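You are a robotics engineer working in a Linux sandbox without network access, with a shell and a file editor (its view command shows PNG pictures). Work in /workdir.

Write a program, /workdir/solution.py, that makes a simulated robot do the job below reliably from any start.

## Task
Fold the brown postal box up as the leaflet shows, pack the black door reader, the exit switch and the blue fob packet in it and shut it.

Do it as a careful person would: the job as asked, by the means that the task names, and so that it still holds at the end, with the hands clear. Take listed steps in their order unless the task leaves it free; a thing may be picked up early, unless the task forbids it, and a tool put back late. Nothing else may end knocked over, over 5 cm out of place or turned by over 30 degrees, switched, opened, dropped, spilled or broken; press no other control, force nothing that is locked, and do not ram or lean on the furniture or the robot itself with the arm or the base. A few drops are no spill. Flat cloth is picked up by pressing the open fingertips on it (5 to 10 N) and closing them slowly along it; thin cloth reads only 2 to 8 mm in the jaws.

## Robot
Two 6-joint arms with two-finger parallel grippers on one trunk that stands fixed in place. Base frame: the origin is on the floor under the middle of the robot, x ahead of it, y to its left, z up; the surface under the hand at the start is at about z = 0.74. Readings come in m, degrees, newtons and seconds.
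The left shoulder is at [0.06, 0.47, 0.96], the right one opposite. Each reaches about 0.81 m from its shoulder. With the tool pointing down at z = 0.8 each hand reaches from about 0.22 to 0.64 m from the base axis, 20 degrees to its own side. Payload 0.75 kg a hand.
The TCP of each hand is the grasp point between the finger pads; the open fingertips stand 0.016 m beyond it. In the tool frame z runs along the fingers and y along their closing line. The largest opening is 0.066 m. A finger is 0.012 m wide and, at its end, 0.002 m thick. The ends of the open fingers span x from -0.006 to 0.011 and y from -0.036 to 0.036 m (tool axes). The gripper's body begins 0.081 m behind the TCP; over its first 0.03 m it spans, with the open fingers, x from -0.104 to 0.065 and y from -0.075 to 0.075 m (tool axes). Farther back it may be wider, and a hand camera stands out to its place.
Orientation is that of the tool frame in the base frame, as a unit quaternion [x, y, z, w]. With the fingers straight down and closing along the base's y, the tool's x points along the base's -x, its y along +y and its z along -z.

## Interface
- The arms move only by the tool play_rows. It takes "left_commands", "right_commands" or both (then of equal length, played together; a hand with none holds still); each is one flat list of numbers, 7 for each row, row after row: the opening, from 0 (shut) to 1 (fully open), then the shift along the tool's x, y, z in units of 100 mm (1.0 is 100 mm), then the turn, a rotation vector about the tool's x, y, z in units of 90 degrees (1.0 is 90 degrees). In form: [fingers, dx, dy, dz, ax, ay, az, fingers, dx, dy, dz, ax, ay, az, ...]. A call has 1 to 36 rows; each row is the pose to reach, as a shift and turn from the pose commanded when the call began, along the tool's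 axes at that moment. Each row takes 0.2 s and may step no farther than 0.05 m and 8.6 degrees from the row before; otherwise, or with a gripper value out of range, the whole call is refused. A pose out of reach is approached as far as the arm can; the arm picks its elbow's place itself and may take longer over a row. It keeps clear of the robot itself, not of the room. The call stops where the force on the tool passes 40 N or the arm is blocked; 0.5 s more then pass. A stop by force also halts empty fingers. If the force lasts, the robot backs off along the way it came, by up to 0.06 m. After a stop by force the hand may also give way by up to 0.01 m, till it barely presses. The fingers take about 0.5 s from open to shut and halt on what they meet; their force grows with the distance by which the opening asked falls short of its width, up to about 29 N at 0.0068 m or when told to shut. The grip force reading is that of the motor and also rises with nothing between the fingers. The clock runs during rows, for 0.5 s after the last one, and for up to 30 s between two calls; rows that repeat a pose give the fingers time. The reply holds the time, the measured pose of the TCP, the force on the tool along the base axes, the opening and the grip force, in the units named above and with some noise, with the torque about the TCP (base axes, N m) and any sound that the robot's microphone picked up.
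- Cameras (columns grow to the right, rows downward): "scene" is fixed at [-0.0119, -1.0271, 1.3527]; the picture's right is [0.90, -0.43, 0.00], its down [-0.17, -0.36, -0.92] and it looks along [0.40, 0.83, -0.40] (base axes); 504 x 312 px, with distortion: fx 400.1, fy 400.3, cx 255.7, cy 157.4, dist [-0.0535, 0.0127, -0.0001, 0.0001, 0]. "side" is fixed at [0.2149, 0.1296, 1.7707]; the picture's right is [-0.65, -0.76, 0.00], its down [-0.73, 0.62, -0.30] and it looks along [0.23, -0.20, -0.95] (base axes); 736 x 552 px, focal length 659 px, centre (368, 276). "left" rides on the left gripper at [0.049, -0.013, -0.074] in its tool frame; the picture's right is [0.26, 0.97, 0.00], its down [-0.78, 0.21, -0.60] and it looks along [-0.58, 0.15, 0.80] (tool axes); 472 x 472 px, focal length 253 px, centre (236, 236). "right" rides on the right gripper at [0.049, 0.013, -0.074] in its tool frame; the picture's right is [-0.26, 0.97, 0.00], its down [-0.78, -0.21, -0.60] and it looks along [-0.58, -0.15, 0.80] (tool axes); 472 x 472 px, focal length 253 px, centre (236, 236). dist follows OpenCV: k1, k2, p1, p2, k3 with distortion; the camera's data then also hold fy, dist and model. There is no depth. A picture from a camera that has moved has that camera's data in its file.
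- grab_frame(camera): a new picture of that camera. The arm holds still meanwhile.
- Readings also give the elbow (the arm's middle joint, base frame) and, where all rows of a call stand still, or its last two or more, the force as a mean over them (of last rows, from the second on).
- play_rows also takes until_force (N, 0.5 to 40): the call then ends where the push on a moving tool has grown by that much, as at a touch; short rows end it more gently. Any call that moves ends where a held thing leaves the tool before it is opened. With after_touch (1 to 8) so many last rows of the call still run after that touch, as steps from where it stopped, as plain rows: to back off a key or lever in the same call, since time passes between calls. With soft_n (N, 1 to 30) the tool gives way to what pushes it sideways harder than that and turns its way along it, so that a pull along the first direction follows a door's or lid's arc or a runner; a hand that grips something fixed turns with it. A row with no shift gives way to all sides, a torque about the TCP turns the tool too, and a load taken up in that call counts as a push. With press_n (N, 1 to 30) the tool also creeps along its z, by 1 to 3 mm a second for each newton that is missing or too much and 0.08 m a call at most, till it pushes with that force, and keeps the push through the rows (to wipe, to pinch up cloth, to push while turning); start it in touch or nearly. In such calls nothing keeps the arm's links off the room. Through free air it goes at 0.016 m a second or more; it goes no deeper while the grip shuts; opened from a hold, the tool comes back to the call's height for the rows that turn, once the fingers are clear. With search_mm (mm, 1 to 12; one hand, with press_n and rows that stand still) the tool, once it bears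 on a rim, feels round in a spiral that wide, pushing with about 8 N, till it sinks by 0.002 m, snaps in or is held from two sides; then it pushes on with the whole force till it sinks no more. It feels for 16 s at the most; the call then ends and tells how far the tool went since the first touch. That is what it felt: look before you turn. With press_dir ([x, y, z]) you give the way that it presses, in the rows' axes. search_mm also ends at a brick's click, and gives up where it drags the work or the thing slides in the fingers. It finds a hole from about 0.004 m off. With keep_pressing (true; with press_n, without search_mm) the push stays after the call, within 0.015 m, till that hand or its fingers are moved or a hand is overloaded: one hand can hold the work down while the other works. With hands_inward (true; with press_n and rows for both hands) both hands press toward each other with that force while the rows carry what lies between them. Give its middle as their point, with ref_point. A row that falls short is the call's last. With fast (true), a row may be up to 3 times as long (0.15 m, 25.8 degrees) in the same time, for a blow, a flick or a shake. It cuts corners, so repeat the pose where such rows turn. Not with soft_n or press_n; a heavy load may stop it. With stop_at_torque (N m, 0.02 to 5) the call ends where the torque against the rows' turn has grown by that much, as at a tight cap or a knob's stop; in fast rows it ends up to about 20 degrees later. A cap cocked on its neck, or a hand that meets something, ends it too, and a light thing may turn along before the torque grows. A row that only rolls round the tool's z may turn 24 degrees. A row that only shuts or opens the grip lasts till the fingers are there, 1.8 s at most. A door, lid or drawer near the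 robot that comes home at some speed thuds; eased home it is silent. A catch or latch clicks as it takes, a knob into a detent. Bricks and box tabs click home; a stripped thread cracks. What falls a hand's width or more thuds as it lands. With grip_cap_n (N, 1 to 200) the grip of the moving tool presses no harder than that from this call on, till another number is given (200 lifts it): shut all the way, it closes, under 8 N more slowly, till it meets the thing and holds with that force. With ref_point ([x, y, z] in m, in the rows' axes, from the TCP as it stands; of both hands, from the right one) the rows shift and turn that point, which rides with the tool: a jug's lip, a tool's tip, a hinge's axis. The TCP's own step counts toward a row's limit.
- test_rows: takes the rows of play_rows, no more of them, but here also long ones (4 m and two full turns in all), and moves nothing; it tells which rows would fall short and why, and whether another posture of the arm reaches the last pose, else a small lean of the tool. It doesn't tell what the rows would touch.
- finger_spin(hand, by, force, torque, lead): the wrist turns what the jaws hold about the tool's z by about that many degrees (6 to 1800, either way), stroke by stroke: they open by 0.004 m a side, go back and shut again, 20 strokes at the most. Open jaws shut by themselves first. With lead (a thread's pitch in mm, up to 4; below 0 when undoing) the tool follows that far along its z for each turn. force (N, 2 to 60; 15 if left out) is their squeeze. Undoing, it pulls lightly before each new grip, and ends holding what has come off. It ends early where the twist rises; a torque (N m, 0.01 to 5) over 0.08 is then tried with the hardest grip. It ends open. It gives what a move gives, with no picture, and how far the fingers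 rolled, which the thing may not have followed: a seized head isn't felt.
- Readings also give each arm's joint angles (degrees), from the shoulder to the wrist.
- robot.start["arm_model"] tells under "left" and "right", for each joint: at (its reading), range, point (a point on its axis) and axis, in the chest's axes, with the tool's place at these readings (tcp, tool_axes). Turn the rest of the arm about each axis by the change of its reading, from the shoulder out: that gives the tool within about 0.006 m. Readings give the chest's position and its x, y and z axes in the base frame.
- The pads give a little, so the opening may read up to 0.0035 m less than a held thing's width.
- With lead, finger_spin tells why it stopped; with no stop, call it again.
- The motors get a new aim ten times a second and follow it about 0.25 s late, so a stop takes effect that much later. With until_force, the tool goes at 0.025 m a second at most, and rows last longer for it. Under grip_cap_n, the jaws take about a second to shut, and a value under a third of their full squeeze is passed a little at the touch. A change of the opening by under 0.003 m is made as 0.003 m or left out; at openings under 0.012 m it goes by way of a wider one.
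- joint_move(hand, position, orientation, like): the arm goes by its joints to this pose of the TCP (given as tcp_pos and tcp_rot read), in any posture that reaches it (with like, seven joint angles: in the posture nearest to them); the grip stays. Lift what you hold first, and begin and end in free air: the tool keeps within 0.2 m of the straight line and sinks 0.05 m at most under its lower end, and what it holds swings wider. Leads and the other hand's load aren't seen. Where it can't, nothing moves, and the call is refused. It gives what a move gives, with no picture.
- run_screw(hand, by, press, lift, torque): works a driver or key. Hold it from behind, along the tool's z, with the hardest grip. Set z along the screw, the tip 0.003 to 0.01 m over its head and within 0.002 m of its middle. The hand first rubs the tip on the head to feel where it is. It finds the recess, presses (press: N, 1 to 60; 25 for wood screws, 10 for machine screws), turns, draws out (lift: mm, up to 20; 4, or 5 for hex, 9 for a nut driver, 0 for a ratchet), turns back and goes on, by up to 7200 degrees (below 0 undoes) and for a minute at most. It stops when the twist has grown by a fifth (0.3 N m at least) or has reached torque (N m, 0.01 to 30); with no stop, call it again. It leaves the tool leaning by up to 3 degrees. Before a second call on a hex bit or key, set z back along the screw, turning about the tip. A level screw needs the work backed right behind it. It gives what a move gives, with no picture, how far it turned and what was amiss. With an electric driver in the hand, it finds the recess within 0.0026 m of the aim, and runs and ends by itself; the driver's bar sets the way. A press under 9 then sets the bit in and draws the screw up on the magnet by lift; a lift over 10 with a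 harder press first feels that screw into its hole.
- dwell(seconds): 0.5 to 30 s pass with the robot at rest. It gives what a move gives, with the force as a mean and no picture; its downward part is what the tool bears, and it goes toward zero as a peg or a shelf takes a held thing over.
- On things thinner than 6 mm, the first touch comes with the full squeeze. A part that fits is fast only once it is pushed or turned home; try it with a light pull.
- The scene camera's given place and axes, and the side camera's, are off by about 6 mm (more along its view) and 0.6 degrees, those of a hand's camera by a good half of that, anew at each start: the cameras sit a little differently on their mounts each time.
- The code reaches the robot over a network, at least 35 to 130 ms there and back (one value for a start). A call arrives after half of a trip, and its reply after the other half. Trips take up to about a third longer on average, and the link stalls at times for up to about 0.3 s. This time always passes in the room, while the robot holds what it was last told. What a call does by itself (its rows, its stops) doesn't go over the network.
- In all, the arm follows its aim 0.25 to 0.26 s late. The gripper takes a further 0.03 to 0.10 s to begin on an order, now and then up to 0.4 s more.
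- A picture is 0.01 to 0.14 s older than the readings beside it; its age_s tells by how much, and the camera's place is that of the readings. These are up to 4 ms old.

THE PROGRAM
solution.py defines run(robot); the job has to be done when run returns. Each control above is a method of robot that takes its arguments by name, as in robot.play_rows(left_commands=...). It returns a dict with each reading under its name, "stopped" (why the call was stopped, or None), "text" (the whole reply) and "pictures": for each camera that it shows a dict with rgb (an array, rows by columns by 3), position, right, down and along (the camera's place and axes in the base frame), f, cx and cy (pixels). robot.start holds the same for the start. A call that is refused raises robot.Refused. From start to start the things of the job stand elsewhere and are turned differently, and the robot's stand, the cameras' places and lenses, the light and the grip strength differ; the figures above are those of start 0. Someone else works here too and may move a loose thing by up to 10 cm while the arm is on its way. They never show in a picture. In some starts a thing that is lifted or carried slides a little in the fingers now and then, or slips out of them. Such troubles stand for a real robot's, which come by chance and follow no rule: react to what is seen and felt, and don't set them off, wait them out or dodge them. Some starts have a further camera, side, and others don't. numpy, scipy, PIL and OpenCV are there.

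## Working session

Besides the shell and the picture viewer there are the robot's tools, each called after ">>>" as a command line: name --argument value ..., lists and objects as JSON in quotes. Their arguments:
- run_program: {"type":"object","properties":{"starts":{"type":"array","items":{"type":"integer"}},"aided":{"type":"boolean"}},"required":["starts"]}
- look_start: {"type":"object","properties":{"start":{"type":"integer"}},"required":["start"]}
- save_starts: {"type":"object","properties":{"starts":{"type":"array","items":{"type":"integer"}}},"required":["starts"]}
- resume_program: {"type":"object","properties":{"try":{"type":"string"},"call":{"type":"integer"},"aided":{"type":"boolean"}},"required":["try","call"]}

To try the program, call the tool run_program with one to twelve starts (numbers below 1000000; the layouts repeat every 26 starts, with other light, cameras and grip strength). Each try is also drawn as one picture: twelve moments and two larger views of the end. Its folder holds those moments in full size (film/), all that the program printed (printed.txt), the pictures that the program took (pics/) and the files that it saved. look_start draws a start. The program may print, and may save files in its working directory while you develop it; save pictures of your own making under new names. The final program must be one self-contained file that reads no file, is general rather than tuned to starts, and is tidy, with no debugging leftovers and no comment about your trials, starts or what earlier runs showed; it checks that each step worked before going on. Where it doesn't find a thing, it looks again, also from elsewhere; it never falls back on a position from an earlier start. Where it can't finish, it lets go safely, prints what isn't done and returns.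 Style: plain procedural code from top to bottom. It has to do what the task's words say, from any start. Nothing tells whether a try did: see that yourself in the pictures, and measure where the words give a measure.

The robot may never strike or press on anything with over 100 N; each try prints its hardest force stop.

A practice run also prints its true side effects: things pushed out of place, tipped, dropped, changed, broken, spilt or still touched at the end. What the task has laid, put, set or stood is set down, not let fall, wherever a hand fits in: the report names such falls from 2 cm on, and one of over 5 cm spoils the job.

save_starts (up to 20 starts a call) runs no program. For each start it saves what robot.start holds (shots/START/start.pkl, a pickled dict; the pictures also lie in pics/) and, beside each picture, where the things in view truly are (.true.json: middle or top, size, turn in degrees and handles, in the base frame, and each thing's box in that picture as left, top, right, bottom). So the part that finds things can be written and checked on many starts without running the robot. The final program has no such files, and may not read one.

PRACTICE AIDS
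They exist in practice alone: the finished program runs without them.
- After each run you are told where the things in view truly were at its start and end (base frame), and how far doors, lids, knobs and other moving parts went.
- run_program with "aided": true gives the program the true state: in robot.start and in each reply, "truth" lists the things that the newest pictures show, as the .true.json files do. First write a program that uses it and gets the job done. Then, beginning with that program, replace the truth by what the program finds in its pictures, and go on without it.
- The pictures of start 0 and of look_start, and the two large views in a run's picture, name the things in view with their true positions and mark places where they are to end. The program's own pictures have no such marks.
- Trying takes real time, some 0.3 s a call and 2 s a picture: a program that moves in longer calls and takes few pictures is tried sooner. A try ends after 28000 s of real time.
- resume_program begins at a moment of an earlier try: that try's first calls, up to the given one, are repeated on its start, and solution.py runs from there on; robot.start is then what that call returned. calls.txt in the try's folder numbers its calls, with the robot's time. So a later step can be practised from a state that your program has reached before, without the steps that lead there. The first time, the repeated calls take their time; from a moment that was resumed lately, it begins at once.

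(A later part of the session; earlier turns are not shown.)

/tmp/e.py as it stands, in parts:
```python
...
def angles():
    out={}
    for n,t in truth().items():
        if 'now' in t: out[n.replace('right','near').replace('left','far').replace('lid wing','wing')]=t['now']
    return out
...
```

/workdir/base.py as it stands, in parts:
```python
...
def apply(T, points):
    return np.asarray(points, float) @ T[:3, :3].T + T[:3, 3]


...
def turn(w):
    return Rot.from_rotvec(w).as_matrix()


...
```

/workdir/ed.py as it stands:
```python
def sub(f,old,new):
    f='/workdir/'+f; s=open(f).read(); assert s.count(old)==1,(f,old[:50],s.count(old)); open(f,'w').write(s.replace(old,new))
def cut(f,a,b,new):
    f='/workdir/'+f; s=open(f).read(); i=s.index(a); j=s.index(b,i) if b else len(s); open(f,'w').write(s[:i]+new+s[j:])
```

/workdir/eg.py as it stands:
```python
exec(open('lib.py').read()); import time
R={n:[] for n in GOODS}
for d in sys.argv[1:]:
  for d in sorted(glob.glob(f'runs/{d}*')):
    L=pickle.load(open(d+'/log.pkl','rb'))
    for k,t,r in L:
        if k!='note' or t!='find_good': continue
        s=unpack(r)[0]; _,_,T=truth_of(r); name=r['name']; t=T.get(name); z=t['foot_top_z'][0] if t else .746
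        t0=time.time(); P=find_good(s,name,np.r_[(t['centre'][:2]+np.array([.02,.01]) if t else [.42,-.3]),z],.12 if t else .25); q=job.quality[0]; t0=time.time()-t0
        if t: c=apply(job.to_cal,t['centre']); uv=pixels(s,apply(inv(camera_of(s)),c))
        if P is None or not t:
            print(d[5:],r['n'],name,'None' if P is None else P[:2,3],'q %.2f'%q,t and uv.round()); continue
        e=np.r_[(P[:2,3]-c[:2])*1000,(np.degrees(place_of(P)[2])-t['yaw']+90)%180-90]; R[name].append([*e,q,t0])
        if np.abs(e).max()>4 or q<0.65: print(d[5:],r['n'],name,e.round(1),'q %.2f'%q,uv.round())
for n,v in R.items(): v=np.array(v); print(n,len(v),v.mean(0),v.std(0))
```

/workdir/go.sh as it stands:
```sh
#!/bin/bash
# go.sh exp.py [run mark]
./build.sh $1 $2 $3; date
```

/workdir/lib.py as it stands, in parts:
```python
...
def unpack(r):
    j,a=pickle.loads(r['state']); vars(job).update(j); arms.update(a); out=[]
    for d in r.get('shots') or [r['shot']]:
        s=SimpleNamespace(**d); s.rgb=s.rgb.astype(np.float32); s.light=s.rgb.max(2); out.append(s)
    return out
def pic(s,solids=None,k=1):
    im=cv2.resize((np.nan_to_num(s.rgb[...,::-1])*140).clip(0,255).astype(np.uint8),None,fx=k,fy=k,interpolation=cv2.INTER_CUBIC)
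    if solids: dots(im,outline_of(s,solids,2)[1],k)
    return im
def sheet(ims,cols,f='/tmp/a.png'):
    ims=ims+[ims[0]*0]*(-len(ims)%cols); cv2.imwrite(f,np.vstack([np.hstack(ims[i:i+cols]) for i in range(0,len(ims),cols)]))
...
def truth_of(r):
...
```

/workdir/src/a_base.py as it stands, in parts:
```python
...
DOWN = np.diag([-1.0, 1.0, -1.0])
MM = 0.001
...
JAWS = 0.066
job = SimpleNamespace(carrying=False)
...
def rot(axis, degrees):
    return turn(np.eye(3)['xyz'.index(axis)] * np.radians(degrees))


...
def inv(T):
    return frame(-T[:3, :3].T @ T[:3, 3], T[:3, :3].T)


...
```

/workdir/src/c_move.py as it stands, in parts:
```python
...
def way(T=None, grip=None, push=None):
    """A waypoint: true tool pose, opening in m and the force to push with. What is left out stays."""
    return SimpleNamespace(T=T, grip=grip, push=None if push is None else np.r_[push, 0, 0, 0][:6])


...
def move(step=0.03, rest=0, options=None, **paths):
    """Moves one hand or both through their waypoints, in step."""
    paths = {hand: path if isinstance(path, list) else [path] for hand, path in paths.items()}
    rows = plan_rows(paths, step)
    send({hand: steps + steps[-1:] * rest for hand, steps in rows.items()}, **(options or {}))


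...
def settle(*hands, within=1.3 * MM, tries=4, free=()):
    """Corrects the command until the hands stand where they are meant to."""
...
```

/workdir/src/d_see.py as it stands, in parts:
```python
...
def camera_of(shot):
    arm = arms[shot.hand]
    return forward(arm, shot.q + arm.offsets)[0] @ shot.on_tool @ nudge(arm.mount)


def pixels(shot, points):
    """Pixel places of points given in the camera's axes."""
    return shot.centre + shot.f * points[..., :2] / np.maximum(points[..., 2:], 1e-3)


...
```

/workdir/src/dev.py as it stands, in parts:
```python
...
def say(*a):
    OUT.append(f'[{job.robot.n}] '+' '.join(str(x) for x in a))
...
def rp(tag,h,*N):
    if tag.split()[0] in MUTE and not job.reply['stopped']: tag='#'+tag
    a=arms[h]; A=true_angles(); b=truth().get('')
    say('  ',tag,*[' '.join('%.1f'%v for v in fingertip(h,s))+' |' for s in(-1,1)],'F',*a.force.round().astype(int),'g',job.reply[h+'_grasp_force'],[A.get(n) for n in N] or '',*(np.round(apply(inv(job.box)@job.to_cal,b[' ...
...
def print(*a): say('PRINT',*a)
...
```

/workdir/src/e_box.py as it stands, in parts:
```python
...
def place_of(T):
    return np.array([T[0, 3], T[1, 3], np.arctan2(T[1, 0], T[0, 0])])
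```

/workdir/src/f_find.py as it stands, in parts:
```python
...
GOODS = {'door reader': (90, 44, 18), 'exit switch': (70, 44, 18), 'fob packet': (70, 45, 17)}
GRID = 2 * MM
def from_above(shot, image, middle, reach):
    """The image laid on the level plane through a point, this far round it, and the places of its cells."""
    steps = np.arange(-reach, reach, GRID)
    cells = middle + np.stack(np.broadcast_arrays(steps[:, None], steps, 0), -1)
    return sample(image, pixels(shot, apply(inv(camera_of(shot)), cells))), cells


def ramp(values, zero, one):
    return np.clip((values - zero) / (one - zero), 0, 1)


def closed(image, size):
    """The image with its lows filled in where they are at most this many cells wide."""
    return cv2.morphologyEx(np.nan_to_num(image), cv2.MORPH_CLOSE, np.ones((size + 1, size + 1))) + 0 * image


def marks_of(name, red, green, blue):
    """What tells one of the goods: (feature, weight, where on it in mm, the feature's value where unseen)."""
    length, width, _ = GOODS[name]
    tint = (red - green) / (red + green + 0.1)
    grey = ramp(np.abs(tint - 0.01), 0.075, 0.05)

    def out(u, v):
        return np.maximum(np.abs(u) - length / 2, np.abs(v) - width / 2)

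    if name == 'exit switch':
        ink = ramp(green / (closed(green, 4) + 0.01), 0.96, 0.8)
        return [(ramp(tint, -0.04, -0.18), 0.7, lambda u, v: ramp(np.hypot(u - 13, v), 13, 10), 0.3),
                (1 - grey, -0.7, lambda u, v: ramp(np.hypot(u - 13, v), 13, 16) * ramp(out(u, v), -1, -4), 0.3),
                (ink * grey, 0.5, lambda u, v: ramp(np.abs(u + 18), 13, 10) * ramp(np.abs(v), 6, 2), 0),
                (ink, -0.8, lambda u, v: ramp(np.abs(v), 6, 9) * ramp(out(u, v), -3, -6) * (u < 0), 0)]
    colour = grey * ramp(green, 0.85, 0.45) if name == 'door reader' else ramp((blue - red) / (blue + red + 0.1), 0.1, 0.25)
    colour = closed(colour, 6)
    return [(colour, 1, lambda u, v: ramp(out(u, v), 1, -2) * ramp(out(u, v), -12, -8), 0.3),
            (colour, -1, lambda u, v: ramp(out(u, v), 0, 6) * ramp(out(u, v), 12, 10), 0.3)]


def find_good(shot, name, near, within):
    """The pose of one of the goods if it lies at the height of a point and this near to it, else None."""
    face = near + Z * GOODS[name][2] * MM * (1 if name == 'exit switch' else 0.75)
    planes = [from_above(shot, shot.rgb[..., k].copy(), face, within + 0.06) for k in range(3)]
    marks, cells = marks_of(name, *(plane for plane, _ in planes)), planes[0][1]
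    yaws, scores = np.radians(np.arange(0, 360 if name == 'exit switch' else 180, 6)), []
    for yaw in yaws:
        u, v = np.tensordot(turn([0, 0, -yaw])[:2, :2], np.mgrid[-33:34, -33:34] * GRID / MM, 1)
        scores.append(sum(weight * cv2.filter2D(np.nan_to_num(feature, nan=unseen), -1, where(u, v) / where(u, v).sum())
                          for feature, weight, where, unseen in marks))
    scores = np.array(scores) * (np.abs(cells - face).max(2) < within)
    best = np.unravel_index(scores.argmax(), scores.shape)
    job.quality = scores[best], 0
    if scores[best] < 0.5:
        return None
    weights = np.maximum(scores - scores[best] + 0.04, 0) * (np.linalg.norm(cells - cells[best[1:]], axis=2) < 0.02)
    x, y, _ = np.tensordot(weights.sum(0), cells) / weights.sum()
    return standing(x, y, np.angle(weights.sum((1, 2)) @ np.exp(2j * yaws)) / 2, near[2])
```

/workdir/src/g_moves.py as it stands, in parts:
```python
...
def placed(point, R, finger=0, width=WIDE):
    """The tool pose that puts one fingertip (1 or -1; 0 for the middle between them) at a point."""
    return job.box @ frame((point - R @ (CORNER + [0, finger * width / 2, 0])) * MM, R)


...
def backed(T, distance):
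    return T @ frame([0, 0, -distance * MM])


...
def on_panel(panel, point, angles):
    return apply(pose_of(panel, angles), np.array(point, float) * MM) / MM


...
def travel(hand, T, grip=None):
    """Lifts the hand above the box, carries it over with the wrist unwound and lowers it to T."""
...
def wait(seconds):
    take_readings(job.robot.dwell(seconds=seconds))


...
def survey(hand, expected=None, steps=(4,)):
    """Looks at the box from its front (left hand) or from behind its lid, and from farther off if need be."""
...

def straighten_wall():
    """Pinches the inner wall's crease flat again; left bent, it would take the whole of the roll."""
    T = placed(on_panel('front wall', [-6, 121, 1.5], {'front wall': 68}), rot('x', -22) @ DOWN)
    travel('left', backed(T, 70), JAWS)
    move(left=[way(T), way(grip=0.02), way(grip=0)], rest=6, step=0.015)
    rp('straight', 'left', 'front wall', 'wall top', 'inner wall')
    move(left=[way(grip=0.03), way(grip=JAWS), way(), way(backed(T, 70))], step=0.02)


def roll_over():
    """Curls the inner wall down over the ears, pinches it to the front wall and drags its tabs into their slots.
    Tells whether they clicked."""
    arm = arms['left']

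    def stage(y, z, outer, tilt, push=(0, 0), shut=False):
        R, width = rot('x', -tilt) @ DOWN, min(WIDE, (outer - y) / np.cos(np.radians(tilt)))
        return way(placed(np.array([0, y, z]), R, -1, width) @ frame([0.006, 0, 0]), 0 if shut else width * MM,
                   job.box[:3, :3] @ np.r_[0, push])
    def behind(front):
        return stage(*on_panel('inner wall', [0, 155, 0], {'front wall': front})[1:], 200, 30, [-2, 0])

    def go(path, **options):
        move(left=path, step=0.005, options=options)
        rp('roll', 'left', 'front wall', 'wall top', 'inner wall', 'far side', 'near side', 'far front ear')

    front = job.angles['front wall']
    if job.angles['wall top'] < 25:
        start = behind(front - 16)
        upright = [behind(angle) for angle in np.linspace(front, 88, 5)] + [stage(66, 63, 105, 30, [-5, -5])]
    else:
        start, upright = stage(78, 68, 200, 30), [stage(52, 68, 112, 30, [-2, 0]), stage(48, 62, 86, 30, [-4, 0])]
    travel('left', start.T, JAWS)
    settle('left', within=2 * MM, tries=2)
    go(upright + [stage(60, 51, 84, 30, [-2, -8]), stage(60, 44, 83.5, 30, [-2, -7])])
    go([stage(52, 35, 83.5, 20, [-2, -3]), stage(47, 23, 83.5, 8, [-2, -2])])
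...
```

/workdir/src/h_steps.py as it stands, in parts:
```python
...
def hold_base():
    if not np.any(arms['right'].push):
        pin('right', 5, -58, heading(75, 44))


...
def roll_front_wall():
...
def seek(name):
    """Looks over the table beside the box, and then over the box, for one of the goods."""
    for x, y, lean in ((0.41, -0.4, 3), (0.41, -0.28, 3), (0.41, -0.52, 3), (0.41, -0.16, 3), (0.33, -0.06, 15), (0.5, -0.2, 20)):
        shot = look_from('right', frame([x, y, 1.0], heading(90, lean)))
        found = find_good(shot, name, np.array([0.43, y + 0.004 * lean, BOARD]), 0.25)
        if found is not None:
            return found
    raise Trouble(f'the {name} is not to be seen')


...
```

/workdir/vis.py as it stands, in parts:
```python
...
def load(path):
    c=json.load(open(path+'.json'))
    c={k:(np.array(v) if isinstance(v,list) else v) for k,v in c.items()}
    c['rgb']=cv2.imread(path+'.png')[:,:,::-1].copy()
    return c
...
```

```bash
cd /workdir && cat > /tmp/p.py <<'EOF'
from ed import *
cut('src/g_moves.py','def straighten_wall():','def roll_over():','''def crease_wall_top():
    """Pinches the inner wall and turns it about the front wall's upper edge, so that this crease gives first in the roll."""
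    def stage(front, tilt):
        return placed(on_panel('front wall', [-6, 128, 1.5], {'front wall': front}), rot('x', tilt) @ DOWN)

    travel('left', backed(stage(60, -25), 70), JAWS)
    move(left=way(stage(60, -25), 0.05), step=0.02)
    settle('left', within=2 * MM, tries=2)
    move(left=way(grip=0), rest=5)
    rp('pinched', 'left', 'front wall', 'wall top', 'inner wall')
    move(left=[way(stage(50, tilt)) for tilt in np.linspace(-20, 40, 7)], step=0.008)
    wait(4)
    rp('creased', 'left', 'front wall', 'wall top', 'inner wall')
    move(left=[way(stage(50, tilt)) for tilt in (30, 20, 10)] + [way(grip=0.05), way(), way(backed(stage(50, 10), 70))], step=0.015)


''')
sub('src/h_steps.py',"""    straighten_wall()
    job.angles['inner wall'] = 8
""","""    crease_wall_top()
    job.angles.update({'wall top': 30, 'inner wall': 22})
""")
sub('src/g_moves.py',"if job.angles['wall top'] < 25:","if job.angles['inner wall'] < 45:")
EOF
python3 /tmp/p.py && cat > x3.py <<'EOF'
def main(robot):
    hold_base(); crease_wall_top(); job.angles.update({'wall top': 30, 'inner wall': 22})
    survey('left', {'front wall': 46})
    say(roll_front_wall())
    wait(1); rp('end','left','front wall','wall top','inner wall')
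EOF
./go.sh x3.py runs/065_start137 s3
```

```text
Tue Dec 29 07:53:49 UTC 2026resume call 235
```

>>> resume_program --try "065_start137" --call 235 --aided true

```text
start 137: the program ran to its end; ended at 602 s after 35 calls; force stops 0; side effects: none; picture: runs/068_start137/film.png
truly, at the start (base frame, m): brown postal box middle [0.35, 0.1, 0.741], turned -180.0 degrees; black door reader middle [0.453, -0.353, 0.757], turned -92.0 degrees; brown postal box inside top [0.35, 0.098, 0.743], turned -180.0 degrees; exit switch middle [0.368, -0.351, 0.757], turned -92.0 degrees; blue fob packet middle [0.285, -0.348, 0.756], turned -92.0 degrees; order board middle [0.363, -0.351, 0.744], turned -92.0 degrees; brown postal box lid flap middle [0.35, -0.203, 0.741], turned to 0.0 degrees (shut 90.0, open 0.0); brown postal box right back ear middle [0.235, -0.006, 0.741], turned to 0.0 degrees (shut 90.0, open 0.0); brown postal box back wall middle [0.35, -0.006, 0.741], turned to -0.0 degrees (shut 90.0, open 0.0); brown postal box right side middle [0.234, 0.1, 0.741], turned to 0.0 degrees (shut 90.0, open 0.0); brown postal box right lid wing middle [0.245, -0.11, 0.741], turned to 0.0 degrees (shut 90.0, open 0.0); brown postal box lid middle [0.35, -0.107, 0.741], turned to 0.0 degrees (shut 90.0, open 0.0); brown postal box left back ear middle [0.465, -0.006, 0.741], turned to 0.0 degrees (shut 90.0, open 0.0); brown postal box right front ear middle [0.234, 0.207, 0.741], turned to -0.0 degrees (shut 90.0, open 0.0); brown postal box front wall middle [0.35, 0.205, 0.741], turned to -0.0 degrees (shut 90.0, open 0.0); brown postal box left side middle [0.466, 0.1, 0.741], turned to 0.0 degrees (shut 90.0, open 0.0)
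truly, at the end (base frame, m): brown postal box middle [0.396, 0.2, 0.742], turned 178.0 degrees; black door reader middle [0.453, -0.353, 0.757], turned -92.0 degrees; brown postal box inside top [0.396, 0.198, 0.743], turned 178.0 degrees; exit switch middle [0.368, -0.351, 0.757], turned -92.0 degrees; blue fob packet middle [0.285, -0.348, 0.756], turned -92.0 degrees; brown postal box wall top middle [0.4, 0.279, 0.789], turned to 94.9 degrees (shut 90.0, open 0.0); brown postal box inner wall middle [0.399, 0.275, 0.765], turned to 84.2 degrees (shut 90.0, open 0.0); brown postal box front wall middle [0.4, 0.282, 0.766], turned to 89.4 degrees (shut 90.0, open 0.0); brown postal box left front ear middle [0.462, 0.276, 0.766], turned to 89.6 degrees (shut 90.0, open 0.0); brown postal box right front ear middle [0.337, 0.281, 0.766], turned to 89.6 degrees (shut 90.0, open 0.0); brown postal box left side middle [0.488, 0.196, 0.766], turned to 90.0 degrees (shut 90.0, open 0.0); brown postal box right side middle [0.305, 0.204, 0.766], turned to 90.0 degrees (shut 90.0, open 0.0); brown postal box left back ear middle [0.458, 0.12, 0.766], turned to 90.3 degrees (shut 90.0, open 0.0); brown postal box right back ear middle [0.329, 0.125, 0.766], turned to 89.7 degrees (shut 90.0, open 0.0); brown postal box back wall middle [0.392, 0.094, 0.742], turned to -0.0 degrees (shut 90.0, open 0.0); order board middle [0.363, -0.351, 0.744], turned -92.0 degrees
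truly, parts that move: brown postal box lid flap turns from 90 (shut) to 0 (open) degrees: 0 at the start, 0 to 0 on the way, 0 at the end; brown postal box right back ear turns from 90 (shut) to 0 (open) degrees: 0 at the start, 0 to 89.7 on the way, 89.7 at the end; brown postal box back wall turns from 90 (shut) to 0 (open) degrees: -0 at the start, -0 to -0 on the way, -0 at the end; brown postal box right side turns from 90 (shut) to 0 (open) degrees: 0 at the start, 0 to 90 on the way, 90 at the end; brown postal box right lid wing turns from 90 (shut) to 0 (open) degrees: 0 at the start, 0 to 0 on the way, 0 at the end; brown postal box lid turns from 90 (shut) to 0 (open) degrees: 0 at the start, -0.1 to 0 on the way, -0 at the end; brown postal box left back ear turns from 90 (shut) to 0 (open) degrees: 0 at the start, 0 to 90.3 on the way, 90.3 at the end; brown postal box right front ear turns from 90 (shut) to 0 (open) degrees: -0 at the start, -0 to 89.9 on the way, 89.6 at the end
```

```bash
cd /workdir; cut -c1-170 runs/068_start137/out.txt
```

```text
[239]    pinched -6.2 107.1 41.1 | -6.2 109.3 40.1 | F 0 2 3 g 31.8 [55.7, 1.1, 14.3] 0 -1 1  
[241]    creased -4.9 111.0 39.4 | -4.9 113.6 41.7 | F -4 3 5 g 32.2 [50.2, 58.0, 30.5] 0 -1 1 ('gap', 5) 
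[245] see l [400 206  -1] err [ 0.7  1.1 -0.1] fw=44(45) q 244 1.00  
[250]    roll -6.1 60.7 41.1 | -5.9 83.0 28.5 | F -2 2 7 g 2.1 [87.5, 74.0, 55.6, 88.5, 87.5, 89.5] 0 -1 1  
[251]    roll -5.1 47.1 22.5 | -4.6 82.7 17.8 | F -3 2 5 g 1.1 [87.9, 84.2, 53.8, 88.6, 88.5, 89.5] 0 -1 1  
[252]    roll -2.0 72.7 13.9 | -1.9 81.3 14.6 | F 0 -1 5 g 32.0 [90.4, 70.3, 109.9, 90.0, 90.0, 89.8] 0 -2 1  
[253]    roll -2.1 72.7 13.8 | -2.0 80.9 13.9 | F -4 0 10 g 31.3 [90.0, 71.0, 109.2, 90.0, 90.0, 89.6] 0 -2 1  
[254]    roll -2.1 72.5 13.8 | -1.9 81.1 13.9 | F -3 0 10 g 14.1 [89.9, 71.6, 108.5, 90.0, 90.0, 89.6] 0 -2 1  
[255]    roll -2.6 72.4 5.3 | -2.6 81.4 5.4 | F 1 -4 14 g 12.2 [89.6, 80.1, 100.3, 90.0, 90.0, 89.6] 0 -2 1  
[256] heard click, click
[256]    roll -3.2 72.3 2.4 | -3.2 81.1 2.5 | F 1 -2 16 g 12.6 [89.8, 80.2, 100.2, 90.0, 90.0, 89.6] 0 -2 1  
[257]    roll -3.4 69.5 2.7 | -3.1 89.7 3.1 | F 3 -2 -2 g 0.1 [89.5, 79.5, 99.5, 90.0, 90.0, 89.6] 0 -2 1  
[263] see l [399 205  -2] err [-0.5  1.1  0.2] fw=90(90) q 242 1.00  
[268]    seat 2.1 80.7 51.1 | 2.1 80.7 51.1 | F -2 0 25 g 25.4 [89.4, 94.9, 84.2] 0 -1 2  
[269] True
[270]    end 0.9 82.2 91.4 | 0.9 82.2 91.4 | F 0 0 -2 g 25.3 [89.4, 94.9, 84.2] 0 -1 2  
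```

```bash
cd /workdir; cat > /tmp/p.py <<'EOF'
from ed import *
sub('src/g_moves.py',"way(stage(50, tilt)) for tilt in np.linspace(-20, 40, 7)]","way(stage(42, tilt)) for tilt in np.linspace(-20, 38, 7)]")
sub('src/h_steps.py',"""    survey('left', {'front wall': 46})
    return job.angles['front wall'] >= 35""","""    survey('left', {'front wall': 44})
    return job.angles['front wall'] >= 30""")
EOF
python3 /tmp/p.py; cat lib.py | head -40; awk '/MARK s7/,0' runs/065_start148/out.txt | cut -c1-150 | head -40
```

```text
import pickle,sys,glob
exec(''.join(open(f).read() for f in sorted(glob.glob('/workdir/src/[a-z]_*.py'))))
np.set_printoptions(precision=2,suppress=True,linewidth=190)
def logof(n): return pickle.load(open(sorted(glob.glob(f"/workdir/runs/{n:03d}*" if isinstance(n,int) else f"/workdir/runs/{n}"))[0]+'/log.pkl','rb'))
def state(n,name=None):
    m=[r for k,t,r in logof(n) if k=='note' and t=='mark' and name in(None,r['name'])][-1]
    j,a=pickle.loads(m['state']); vars(job).update(j); arms.update(a)
def shots_of(n):
    out=[]
    for k,a,r in logof(n):
        if k=='note': continue
        if 'left_tcp_pos' in r: take_readings(r)
        if k=='grab_frame':
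            c=a['camera']; s=shot_of(r['pictures'][c],c if c in HANDS else None); s.truth=r.get('truth'); s.name=c; out.append(s)
    return out
def canvas(shot,k=3): return cv2.resize(shot.rgb[...,::-1].astype(np.uint8),None,fx=k,fy=k,interpolation=cv2.INTER_CUBIC)
def dots(im,at,k=3,col=(0,0,255),r=1):
    for u,v in at*k:
        if abs(u)<1e4 and abs(v)<1e4: cv2.circle(im,(int(u),int(v)),r,col,-1)
def rect(s,cam,x0,x1,y0,y1,z,k,grid=10):
    xs=x0+(np.arange(int((x1-x0)*k))+.5)/k; ys=y1-(np.arange(int((y1-y0)*k))+.5)/k
    Xg,Yg=np.meshgrid(xs,ys); uv=(pixels(s,apply(inv(cam),np.stack([Xg,Yg,0*Xg+z],-1)*MM))-.5).astype(np.float32)
    im=cv2.remap(s.rgb[...,::-1].astype(np.uint8),uv[...,0],uv[...,1],cv2.INTER_CUBIC)
    for x in range(int(np.ceil(x0/grid))*grid,int(x1),grid):
        for y in range(int(np.ceil(y0/grid))*grid,int(y1),grid): cv2.circle(im,(int((x-x0)*k),int((y1-y)*k)),2,(0,0,255),-1)
        cv2.putText(im,str(x),(int((x-x0)*k)-14,14),0,.4,(255,255,255))
    for y in range(int(np.ceil(y0/grid))*grid,int(y1),grid): cv2.putText(im,str(y),(0,int((y1-y)*k)+4),0,.4,(255,255,255))
    return im
def notes(n,tag): return [r for k,t,r in logof(n) if k=='note' and t==tag]
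def unpack(r):
    j,a=pickle.loads(r['state']); vars(job).update(j); arms.update(a); out=[]
    for d in r.get('shots') or [r['shot']]:
        s=SimpleNamespace(**d); s.rgb=s.rgb.astype(np.float32); s.light=s.rgb.max(2); out.append(s)
    return out
def pic(s,solids=None,k=1):
    im=cv2.resize((np.nan_to_num(s.rgb[...,::-1])*140).clip(0,255).astype(np.uint8),None,fx=k,fy=k,interpolation=cv2.INTER_CUBIC)
    if solids: dots(im,outline_of(s,solids,2)[1],k)
    return im
def sheet(ims,cols,f='/tmp/a.png'):
    ims=ims+[ims[0]*0]*(-len(ims)%cols); cv2.imwrite(f,np.vstack([np.hstack(ims[i:i+cols]) for i in range(0,len(ims),cols)]))
[411] MARK s7 t=883
[415] good es [ 387. -280.  748.] err [ 1. -4. -0.] -1 q 0.82
[418] good es [ 387. -279.  748.] err [ 1. -3. -0.] -1 q 0.84
[422] good es [ 397. -302.  748.] err [ 10. -25.  -0.] 20 q 0.73
[426] good es [ 388. -280.  748.] err [ 1. -4. -0.] -2 q 0.74
[429] good es [ 387. -279.  748.] err [ 0. -3. -0.] -1 q 0.85
[431] good es [ 398. -302.  748.] err [ 11. -26.  -0.] 21 q 0.74
[435] good es [ 388. -280.  748.] err [ 1. -4. -0.] -4 q 0.73
[438] good es [ 387. -279.  748.] err [ 1. -3. -0.] -3 q 0.83
[441] good es [ 395. -302.  748.] err [  8. -26.  -0.] 15 q 0.74
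[442] AGAIN pack the exit switch
[446] good es [ 387. -280.  748.] err [ 0. -4. -0.] -1 q 0.79
[449] good es [ 387. -279.  748.] err [ 0. -3. -0.] -2 q 0.86
[451] good es [ 397. -302.  748.] err [ 11. -26.  -0.] 20 q 0.74
[455] good es [ 388. -280.  748.] err [ 1. -3. -0.] -2 q 0.77
[458] good es [ 387. -279.  748.] err [ 0. -3. -0.] -2 q 0.83
[460] good es [ 397. -302.  748.] err [ 11. -26.  -0.] 19 q 0.75
[464] good es [ 388. -280.  748.] err [ 1. -4. -0.] -3 q 0.74
[467] good es [ 387. -279.  748.] err [ 0. -3. -0.] -2 q 0.86
[469] good es [ 397. -302.  748.] err [ 10. -26.  -0.] 18 q 0.72
[470] AGAIN pack the exit switch
[474] good es [ 387. -280.  748.] err [ 0. -4. -0.] -1 q 0.79
[477] good es [ 387. -279.  748.] err [ 0. -3. -0.] -2 q 0.86
[479] good es [ 397. -302.  748.] err [ 11. -26.  -0.] 19 q 0.74
[483] good es [ 390. -280.  748.] err [ 4. -4. -0.] -8 q 0.72
[486] good es [ 386. -279.  748.] err [-0. -3. -0.] -1 q 0.84
[489] good es [ 397. -302.  748.] err [ 11. -26.  -0.] 19 q 0.73
[493] good es [ 388. -280.  748.] err [ 2. -3. -0.] -3 q 0.76
[496] good es [ 387. -279.  748.] err [ 0. -3. -0.] -2 q 0.82
[498] good es [ 397. -302.  748.] err [ 11. -26.  -0.] 19 q 0.73
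[499] AGAIN pack the exit switch
[503] good es [ 387. -281.  748.] err [ 0. -4. -0.] -1 q 0.79
[506] good es [ 387. -279.  748.] err [ 0. -2. -0.] -2 q 0.85
[509] good es [ 397. -302.  748.] err [ 11. -26.  -0.] 20 q 0.73
[513] good es [ 388. -279.  748.] err [ 2. -3. -0.] -5 q 0.76
[516] good es [ 386. -279.  748.] err [-0. -3. -0.] -1 q 0.84
[518] good es [ 397. -302.  748.] err [ 10. -26.  -0.] 17 q 0.73
[522] good es [ 388. -280.  748.] err [ 1. -4. -0.] -2 q 0.76
[525] good es [ 387. -279.  748.] err [ 1. -3. -0.] -2 q 0.83
[528] good es [ 397. -302.  748.] err [ 10. -26.  -0.] 19 q 0.75
```

```bash
cd /workdir && time python3 eg.py 058 059 060 064 065 2>&1 | cut -c1-120 | tail -50
```

```text
065_start142 380 door reader [-9.8 -6.5 -1.5] q 0.57 [161. 236.]
065_start142 396 door reader [-1.  -3.4  0. ] q 0.56 [225. 184.]
065_start142 428 exit switch [-5.  -3.   0.5] q 0.91 [206. 210.]
065_start142 469 exit switch [-5.  -3.8  1.5] q 0.89 [211. 212.]
065_start142 537 fob packet [2.1 4.5 0.7] q 0.63 [228. 203.]
065_start143 400 door reader [2.7 2.2 1.9] q 0.55 [231. 214.]
065_start143 457 fob packet [1.9 3.5 0.9] q 0.60 [236. 216.]
065_start147 501 door reader [ 4.   0.  -0.8] q 0.89 [244. 122.]
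065_start147 504 door reader [ 4.4  0.2 -2.8] q 0.69 [247. 167.]
065_start147 513 door reader [0.1 2.1 1.2] q 0.54 [238. 208.]
065_start147 524 exit switch [5.1 2.  0.4] q 0.92 [257. 155.]
065_start147 527 exit switch [ 5.1  0.9 -0.7] q 0.93 [249. 125.]
065_start147 530 exit switch [ 5.1  0.3 -0.9] q 0.86 [251. 162.]
065_start147 553 fob packet [ 5.7 -0.2  0.1] q 0.92 [253. 125.]
065_start147 557 fob packet [ 5.8  0.2 -0. ] q 0.88 [249. 162.]
065_start148 366 door reader [-2.3 -6.4 -1.7] q 0.89 [216. 210.]
065_start148 404 door reader [1.3 1.7 0.2] q 0.63 [231. 209.]
065_start148 422 exit switch [  9.1 -25.2  17.5] q 0.72 [233. 173.]
065_start148 431 exit switch [ 10.8 -26.2  18.9] q 0.73 [235. 171.]
065_start148 435 exit switch [ 1.8 -3.7 -5. ] q 0.74 [242. 161.]
065_start148 441 exit switch [  2.5  -1.5 -11.4] q 0.75 [233. 170.]
065_start148 446 exit switch [ 0.5 -4.2 -1.4] q 0.79 [273. 188.]
065_start148 451 exit switch [  7.9 -25.9  14.2] q 0.73 [234. 174.]
065_start148 469 exit switch [  5.1 -25.2   5.7] q 0.72 [234. 174.]
065_start148 474 exit switch [ 0.2 -4.3 -1.3] q 0.79 [272. 189.]
065_start148 479 exit switch [  8.1 -25.1  17.1] q 0.72 [234. 170.]
065_start148 483 exit switch [ 1.9 -3.3 -4.3] q 0.74 [238. 161.]
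065_start148 489 exit switch [ 10.7 -25.2  19.8] q 0.73 [231. 172.]
065_start148 498 exit switch [  5.2 -25.3   6.2] q 0.72 [234. 172.]
065_start148 503 exit switch [ 0.4 -4.4 -1.1] q 0.79 [273. 188.]
065_start148 509 exit switch [  9.4 -25.9  17.6] q 0.74 [235. 174.]
065_start148 513 exit switch [ 1.9 -3.2 -5.6] q 0.77 [236. 164.]
065_start148 518 exit switch [  6.4 -25.4  10.1] q 0.73 [230. 174.]
065_start148 528 exit switch [  7.5 -24.9  17. ] q 0.73 [234. 173.]
065_start150 442 door reader [ 1.5  3.1 -1. ] q 0.57 [240. 210.]
065_start150 470 exit switch [ 0.2 -0.5  0.2] q 0.61 [240. 202.]
065_start150 498 fob packet [ 0.8  3.6 -0.9] q 0.64 [240. 203.]
065_start152 398 door reader [-4.2 -5.3 -1.3] q 0.94 [178. 207.]
065_start152 401 door reader [-1.8 -4.4 -0.8] q 0.87 [225. 134.]
065_start152 430 exit switch [-1.3 -4.5 -0.7] q 0.97 [235. 188.]
065_start152 460 fob packet [-0.  -4.7 -0.9] q 0.72 [297. 171.]
065_start152 478 fob packet [1.4 4.8 0.2] q 0.62 [229. 205.]
065_start153 444 door reader [ 1.4 -3.1 -1.2] q 0.60 [236. 172.]
065_start153 454 door reader None q 0.46 [238. 207.]
065_start153 480 exit switch [-0.4 -0.6  1.1] q 0.65 [236. 200.]
065_start155 425 door reader [ 0.4  2.5 -0.2] q 0.57 [231. 208.]
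065_start155 479 fob packet [1.9 1.9 0.6] q 0.64 [234. 204.]
door reader 148 [-0.28 -0.25 -0.08  0.77  0.1 ] [2.33 2.42 1.07 0.12 0.  ]
exit switch 199 [ 0.3  -2.65  0.02  0.89  0.38] [2.77 6.2  6.15 0.1  0.02]
fob packet 146 [0.34 0.13 0.11 0.87 0.1 ] [1.82 1.79 1.56 0.12 0.  ]
real	2m3.453s
user	1m58.755s
sys	0m2.158s
```

```bash
cd /workdir && cat > /tmp/c.py <<'EOF'
exec(open('/workdir/lib.py').read())
C=[]
for d in sorted(sum([glob.glob(f'/workdir/runs/{x}*') for x in ('058','059','060','064','065')],[])):
    for k,t,r in pickle.load(open(d+'/log.pkl','rb')):
        if k=='note' and t=='find_good':
            r['run']=d[14:]; C.append(r)
pickle.dump(C,open('/workdir/goods.pkl','wb')); print(len(C))
ims=[]
for run,n in (('065_start148',418),('065_start148',422),('065_start148',441),('065_start142',428),('065_start150',470),('065_start147',530)):
    r=[r for r in C if r['run']==run and r['n']==n][0]; s=unpack(r)[0]; t=truth_of(r)[2]['exit switch']; c=apply(job.to_cal,t['centre'])+[0,0,.009]
    P=np.stack([from_above(s,s.rgb[...,k].copy(),c,0.06)[0] for k in range(3)],-1)
    red,green,blue=P.transpose(2,0,1); tint=(red-green)/(red+green+.1)
    im=np.vstack([(np.nan_to_num(P[...,::-1])*140).clip(0,255),np.repeat((128+np.nan_to_num(tint)*900).clip(0,255)[...,None],3,2)]).astype(np.uint8)
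    ims.append(cv2.resize(im,None,fx=4,fy=4,interpolation=cv2.INTER_NEAREST))
    u=rot('z',t['yaw'])[:2,0]; f=lambda a,b:P[int(30+(a*u[0]-b*u[1])/2),int(30+(a*u[1]+b*u[0])/2)]
    print(run,n,t['yaw'],f(-20,12),f(-20,-12),f(20,16),f(13,0),f(-13,0))
sheet(ims,6)
EOF
python3 /tmp/c.py
```

```text
512
065_start148 418 -76.0 [0.89 0.82 0.76] [0.83 0.77 0.7 ] [0.99 0.96 0.89] [0.44 0.89 0.51] [0.91 0.86 0.8 ]
065_start148 422 -76.0 [0.7  0.63 0.55] [0.64 0.54 0.45] [1.09 1.05 0.96] [0.45 0.95 0.53] [0.87 0.81 0.74]
065_start148 441 -76.0 [0.75 0.68 0.61] [0.63 0.54 0.45] [1.07 1.02 0.95] [0.49 0.98 0.58] [0.94 0.89 0.84]
065_start142 428 -72.0 [1.55 1.5  1.41] [1.51 1.45 1.37] [1.35 1.31 1.21] [0.59 1.04 0.65] [1.39 1.34 1.26]
065_start150 470 -89.0 [1.39 1.37 1.31] [1.48 1.46 1.38] [nan nan nan] [0.69 0.9  0.67] [1.32 1.3  1.23]
065_start147 530 -74.0 [1.31 1.25 1.19] [1.02 0.96 0.89] [0.57 0.83 0.56] [0.52 0.84 0.55] [1.42 1.36 1.28]
```

View /tmp/a.png

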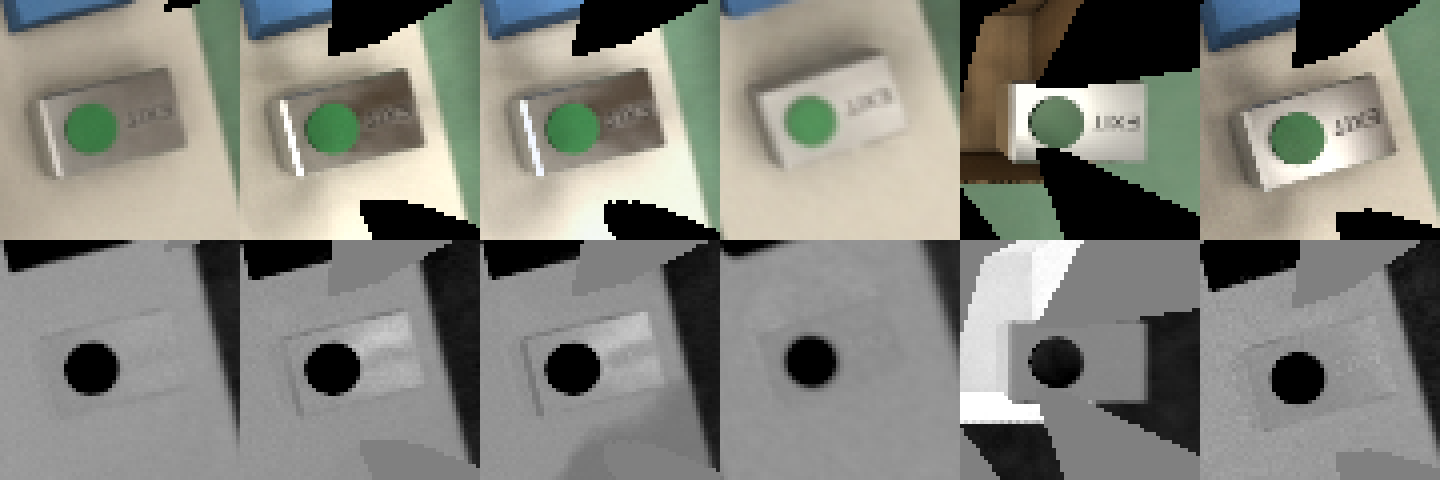

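```bash
cd /workdir && cat > eg.py <<'EOF'
# python3 eg.py NAME-INITIAL [half] : offline check of find_good on goods.pkl
exec(open('/workdir/lib.py').read()); import time
R=[]
for r in pickle.load(open('/workdir/goods.pkl','rb')):
    name=r['name']
    if name[0] not in sys.argv[1]: continue
    s=unpack(r)[0]; _,_,T=truth_of(r); t=T.get(name); z=t['foot_top_z'][0] if t else .746
    P=find_good(s,name,np.r_[(t['centre'][:2]+np.array([.02,.01]) if t else [.42,-.3]),z],.08 if t else .25); q=job.quality[0]
    if t: c=apply(job.to_cal,t['centre']); uv=pixels(s,apply(inv(camera_of(s)),c))
    if P is None or not t:
        print(r['run'],r['n'],name,'None' if P is None else P[:2,3],'q %.2f'%q,t and uv.round()); continue
    e=np.r_[(P[:2,3]-c[:2])*1000,(np.degrees(place_of(P)[2])-t['yaw']+90)%180-90]; R.append([*e,q])
    if np.abs(e[:2]).max()>7 or abs(e[2])>3.5 or q<0.6: print(r['run'],r['n'],name,e.round(1),'q %.2f'%q,uv.round())
v=np.array(R); print(len(v),v.mean(0),v.std(0))
EOF
cat > /tmp/p.py <<'EOF'
from ed import *
cut('src/f_find.py',"    if name == 'exit switch':\n        ink","    colour = grey *","""    if name == 'exit switch':
        ink = ramp(green / (closed(green, 4) + 0.01), 0.96, 0.8)
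        edge = ramp(np.hypot(*np.gradient(np.log(red + 0.1))), 0.01, 0.08)
        bright = ramp(np.abs(tint - 0.025), 0.1, 0.075)
        return [(ramp(tint, -0.04, -0.18), 0.7, lambda u, v: ramp(np.hypot(u - 13, v), 13, 10), 0.3),
                (1 - bright, -0.7, lambda u, v: ramp(np.hypot(u - 13, v), 13, 16) * ramp(out(u, v), -1, -4), 0.3),
                (ink * bright, 0.4, lambda u, v: ramp(np.abs(u + 18), 13, 10) * ramp(np.abs(v), 6, 2), 0),
                (ink, -0.8, lambda u, v: ramp(np.abs(v), 6, 9) * ramp(out(u, v), -3, -6) * (u < 0), 0),
                (edge, 0.4, lambda u, v: ramp(np.abs(out(u, v)), 3, 0), 0.3)]
    grey = ramp(np.abs(tint - 0.01), 0.075, 0.05)
""")
sub('src/f_find.py',"""    grey = ramp(np.abs(tint - 0.01), 0.075, 0.05)

""","""
""")
sub('src/f_find.py',"ink * bright,","ink * steel,"); sub('src/f_find.py',"(1 - bright,","(1 - steel,"); sub('src/f_find.py',"        bright =","        steel =")
EOF
python3 /tmp/p.py; time python3 eg.py e
```

```text
058_start102 49 exit switch None q 0.32 [288. -90.]
058_start112 48 exit switch [1.9 0.1 0.9] q 0.56 [287.  -6.]
060_start55 482 exit switch [ -2.7 -31.    3.5] q 0.64 [129. 225.]
060_start55 486 exit switch [-18.6 -13.4 -87.6] q 0.80 [329. 205.]
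064_start132 442 exit switch [-0.8 -3.1  3.9] q 1.09 [246. 178.]
064_start132 444 exit switch [ 0.4 -2.3 -5. ] q 1.14 [239. 179.]
065_start141 649 exit switch [ 12.1 -15.8 -87.1] q 0.88 [135. 196.]
065_start148 422 exit switch [-2.7 -3.9 14.2] q 1.00 [233. 173.]
065_start148 431 exit switch [-1.3 -4.5  7.1] q 0.98 [235. 171.]
065_start148 441 exit switch [ 1.4 -2.8 -8. ] q 0.99 [233. 170.]
065_start148 451 exit switch [ 1.  -3.  -6.6] q 0.94 [234. 174.]
065_start148 469 exit switch [-1.3 -3.8  9.2] q 0.94 [234. 174.]
065_start148 489 exit switch [-1.  -3.1  4.3] q 0.99 [231. 172.]
065_start148 498 exit switch [ 1.  -2.2 -8.1] q 0.98 [234. 172.]
065_start148 509 exit switch [-2.5 -3.4 13.4] q 0.99 [235. 174.]
065_start148 518 exit switch [-1.3 -3.8  5.8] q 0.98 [230. 174.]
065_start148 528 exit switch [-1.8 -3.6  8.4] q 0.97 [234. 173.]
201 [-0.3  -1.9  -0.73  1.11] [2.4  2.98 9.01 0.13]
real	1m17.864s
user	1m17.096s
sys	0m0.912s
```

```bash
cd /workdir && cat > /tmp/p.py <<'EOF'
from ed import *
cut('src/f_find.py',"def marks_of(","    scores = np.array(scores)",'''def marks_of(name, yaw, red, green, blue):
    """What tells one of the goods at this turn: (feature, weight, where round its middle, the feature's value where unseen)."""
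    (length, width, _), back = GOODS[name], turn([0, 0, -yaw])[:2, :2]
    u, v = np.tensordot(back, np.mgrid[-33:34, -33:34] * GRID / MM, 1)
    out, tint = np.maximum(np.abs(u) - length / 2, np.abs(v) - width / 2), (red - green) / (red + green + 0.1)
    if name == 'exit switch':
        button, steel = np.hypot(u - 13, v), ramp(np.abs(tint - 0.025), 0.1, 0.075)
        ink = ramp(green / (closed(green, 4) + 0.01), 0.96, 0.8)
        along, across = np.abs(np.tensordot(back, np.gradient(np.log(red + 0.1)), 1))
        rim = ramp(np.abs(out), 3, 0)
        return [(ramp(tint, -0.04, -0.18), 0.7, ramp(button, 13, 10), 0.3),
                (1 - steel, -0.7, ramp(button, 13, 16) * ramp(out, -1, -4), 0.3),
                (ink * steel, 0.35, ramp(np.abs(u + 18), 13, 10) * ramp(np.abs(v), 6, 2), 0),
                (ink, -0.5, ramp(np.abs(v), 6, 9) * ramp(out, -3, -6) * (u < 0), 0),
                (ramp(across - 2 * along, 0, 0.06), 0.35, rim * (np.abs(u) < length / 2 - 3), 0.2),
                (ramp(along - 2 * across, 0, 0.06), 0.2, rim * (np.abs(v) < width / 2 - 3), 0.2)]
    black = ramp(np.abs(tint - 0.01), 0.075, 0.05) * ramp(green, 0.85, 0.45)
    colour = closed(black if name == 'door reader' else ramp((blue - red) / (blue + red + 0.1), 0.1, 0.25), 6)
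    return [(colour, 1, ramp(out, 1, -2) * ramp(out, -12, -8), 0.3), (colour, -1, ramp(out, 0, 6) * ramp(out, 12, 10), 0.3)]


def find_good(shot, name, near, within):
    """The pose of one of the goods if it lies at the height of a point and this near to it, else None."""
    face = near + Z * GOODS[name][2] * MM * (1 if name == 'exit switch' else 0.75)
    planes, (cells, *_) = zip(*(from_above(shot, shot.rgb[..., k].copy(), face, within + 0.06) for k in range(3)))
    yaws = np.radians(np.arange(0, 360 if name == 'exit switch' else 180, 6))
    scores = [sum(weight * cv2.filter2D(np.nan_to_num(feature, nan=unseen).astype(np.float32), -1, where / where.sum())
                  for feature, weight, where, unseen in marks_of(name, yaw, *planes)) for yaw in yaws]
''')
EOF
python3 /tmp/p.py; time python3 eg.py e
```

```text
058_start102 49 exit switch None q 0.37 [288. -90.]
058_start112 48 exit switch [ 1.  -0.5 -1.9] q 0.55 [287.  -6.]
060_start55 482 exit switch [ -3.  -31.2   2.4] q 0.66 [129. 225.]
060_start55 486 exit switch [-18.9 -12.9 -88.3] q 0.82 [329. 205.]
064_start132 444 exit switch [ 0.4 -3.2 -3.6] q 1.16 [239. 179.]
065_start141 649 exit switch [ 13.6 -14.  -87.6] q 0.90 [135. 196.]
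201 [-0.22 -2.12 -1.13  1.14] [2.43 2.93 8.8  0.14]
real	1m33.767s
user	1m32.911s
sys	0m1.024s
```

```bash
cd /workdir && cat > /tmp/c.py <<'EOF'
exec(open('/workdir/lib.py').read())
C=pickle.load(open('/workdir/goods.pkl','rb'))
ims=[]
for run,n in (('060_start55',482),('060_start55',486),('065_start141',649)):
    r=[r for r in C if r['run']==run and r['n']==n][0]; s=unpack(r)[0]; t=truth_of(r)[2]['exit switch']; print(t['centre'],t['yaw'],t['tilt'])
    ims.append(pic(s))
sheet(ims,3)
EOF
python3 /tmp/c.py; grep -E '^\[6[3-6]' runs/065_start141/out.txt | cut -c1-130 | head -20
```

```text
[0.516, -0.382, 0.757] -91.0 0
[0.516, -0.382, 0.757] -91.0 0
[0.46, -0.352, 0.757] -89.0 0
[64]    #press -144.2 0.3 -0.7 | -78.3 1.0 2.5 | F -2 1 26 g 0.0 [0.0] 0 0 1  
[65]    #squeeze -140.9 0.1 -0.7 | -81.3 0.5 2.4 | F -4 3 29 g 9.7 [0.0] -2 -1 1  
[66]    #lifted 11 -140.9 0.1 -0.6 | -81.3 0.5 2.5 | F -5 3 26 g 9.3 [0.0] -2 -1 1  
[631] good dr [379.  11. 804.] err [ 1.  3. -0.] 1 q 0.57
[631]    carried -6.0 -67.2 69.8 | -5.9 -23.6 69.7 | F 1 2 -2 g 9.4  -1 -1 1  
[633]    set down -6.7 -66.4 7.9 | -6.7 -22.8 7.9 | F -2 -3 8 g 10.0  -1 -1 1  
[638] good dr [378.  10. 743.] err [ 1.  1. -0.] 0 q 0.78
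[638] packed door reader seen [  2. -44.   0.] true [  1. -44.  12.] (180.0, 0)
[638] MARK s7 t=1397
[642] good es [ 402. -346.  748.] err [ 1. -1. -0.] -1 q 0.87
[645] good es [ 402. -346.  748.] err [ 1. -1. -0.] -1 q 1.01
[646] JUMP exit switch [ 404. -348.  757.] [ 458. -351.  757.] -89.0 0
[649] good es [ 459. -376.  748.] err [  3. -27.  -0.] 3 q 0.71
[653] good es [ 459. -350.  748.] err [ 2. -2. -0.] -1 q 0.99
[656] good es [ 459. -350.  748.] err [ 2. -2. -0.] -1 q 1.02
[658] good es [ 459. -350.  748.] err [ 2. -2. -0.] 0 q 0.94
[659]    lowered 113.1 -409.1 14.2 | 56.5 -410.6 14.2 | F -2 1 1 g 0.0  -1 -1 1  
[661]    touched 113.2 -407.6 8.6 | 56.9 -409.4 8.3 | F -7 -4 11 g 0.0  -1 -1 1  
[663]    gripped 108.0 -407.6 12.7 | 64.4 -409.0 12.4 | F -1 0 0 g 9.9  -1 -1 1  
[668] good es [408.  72. 805.] err [-1. -1. -0.] 0 q 0.83
```

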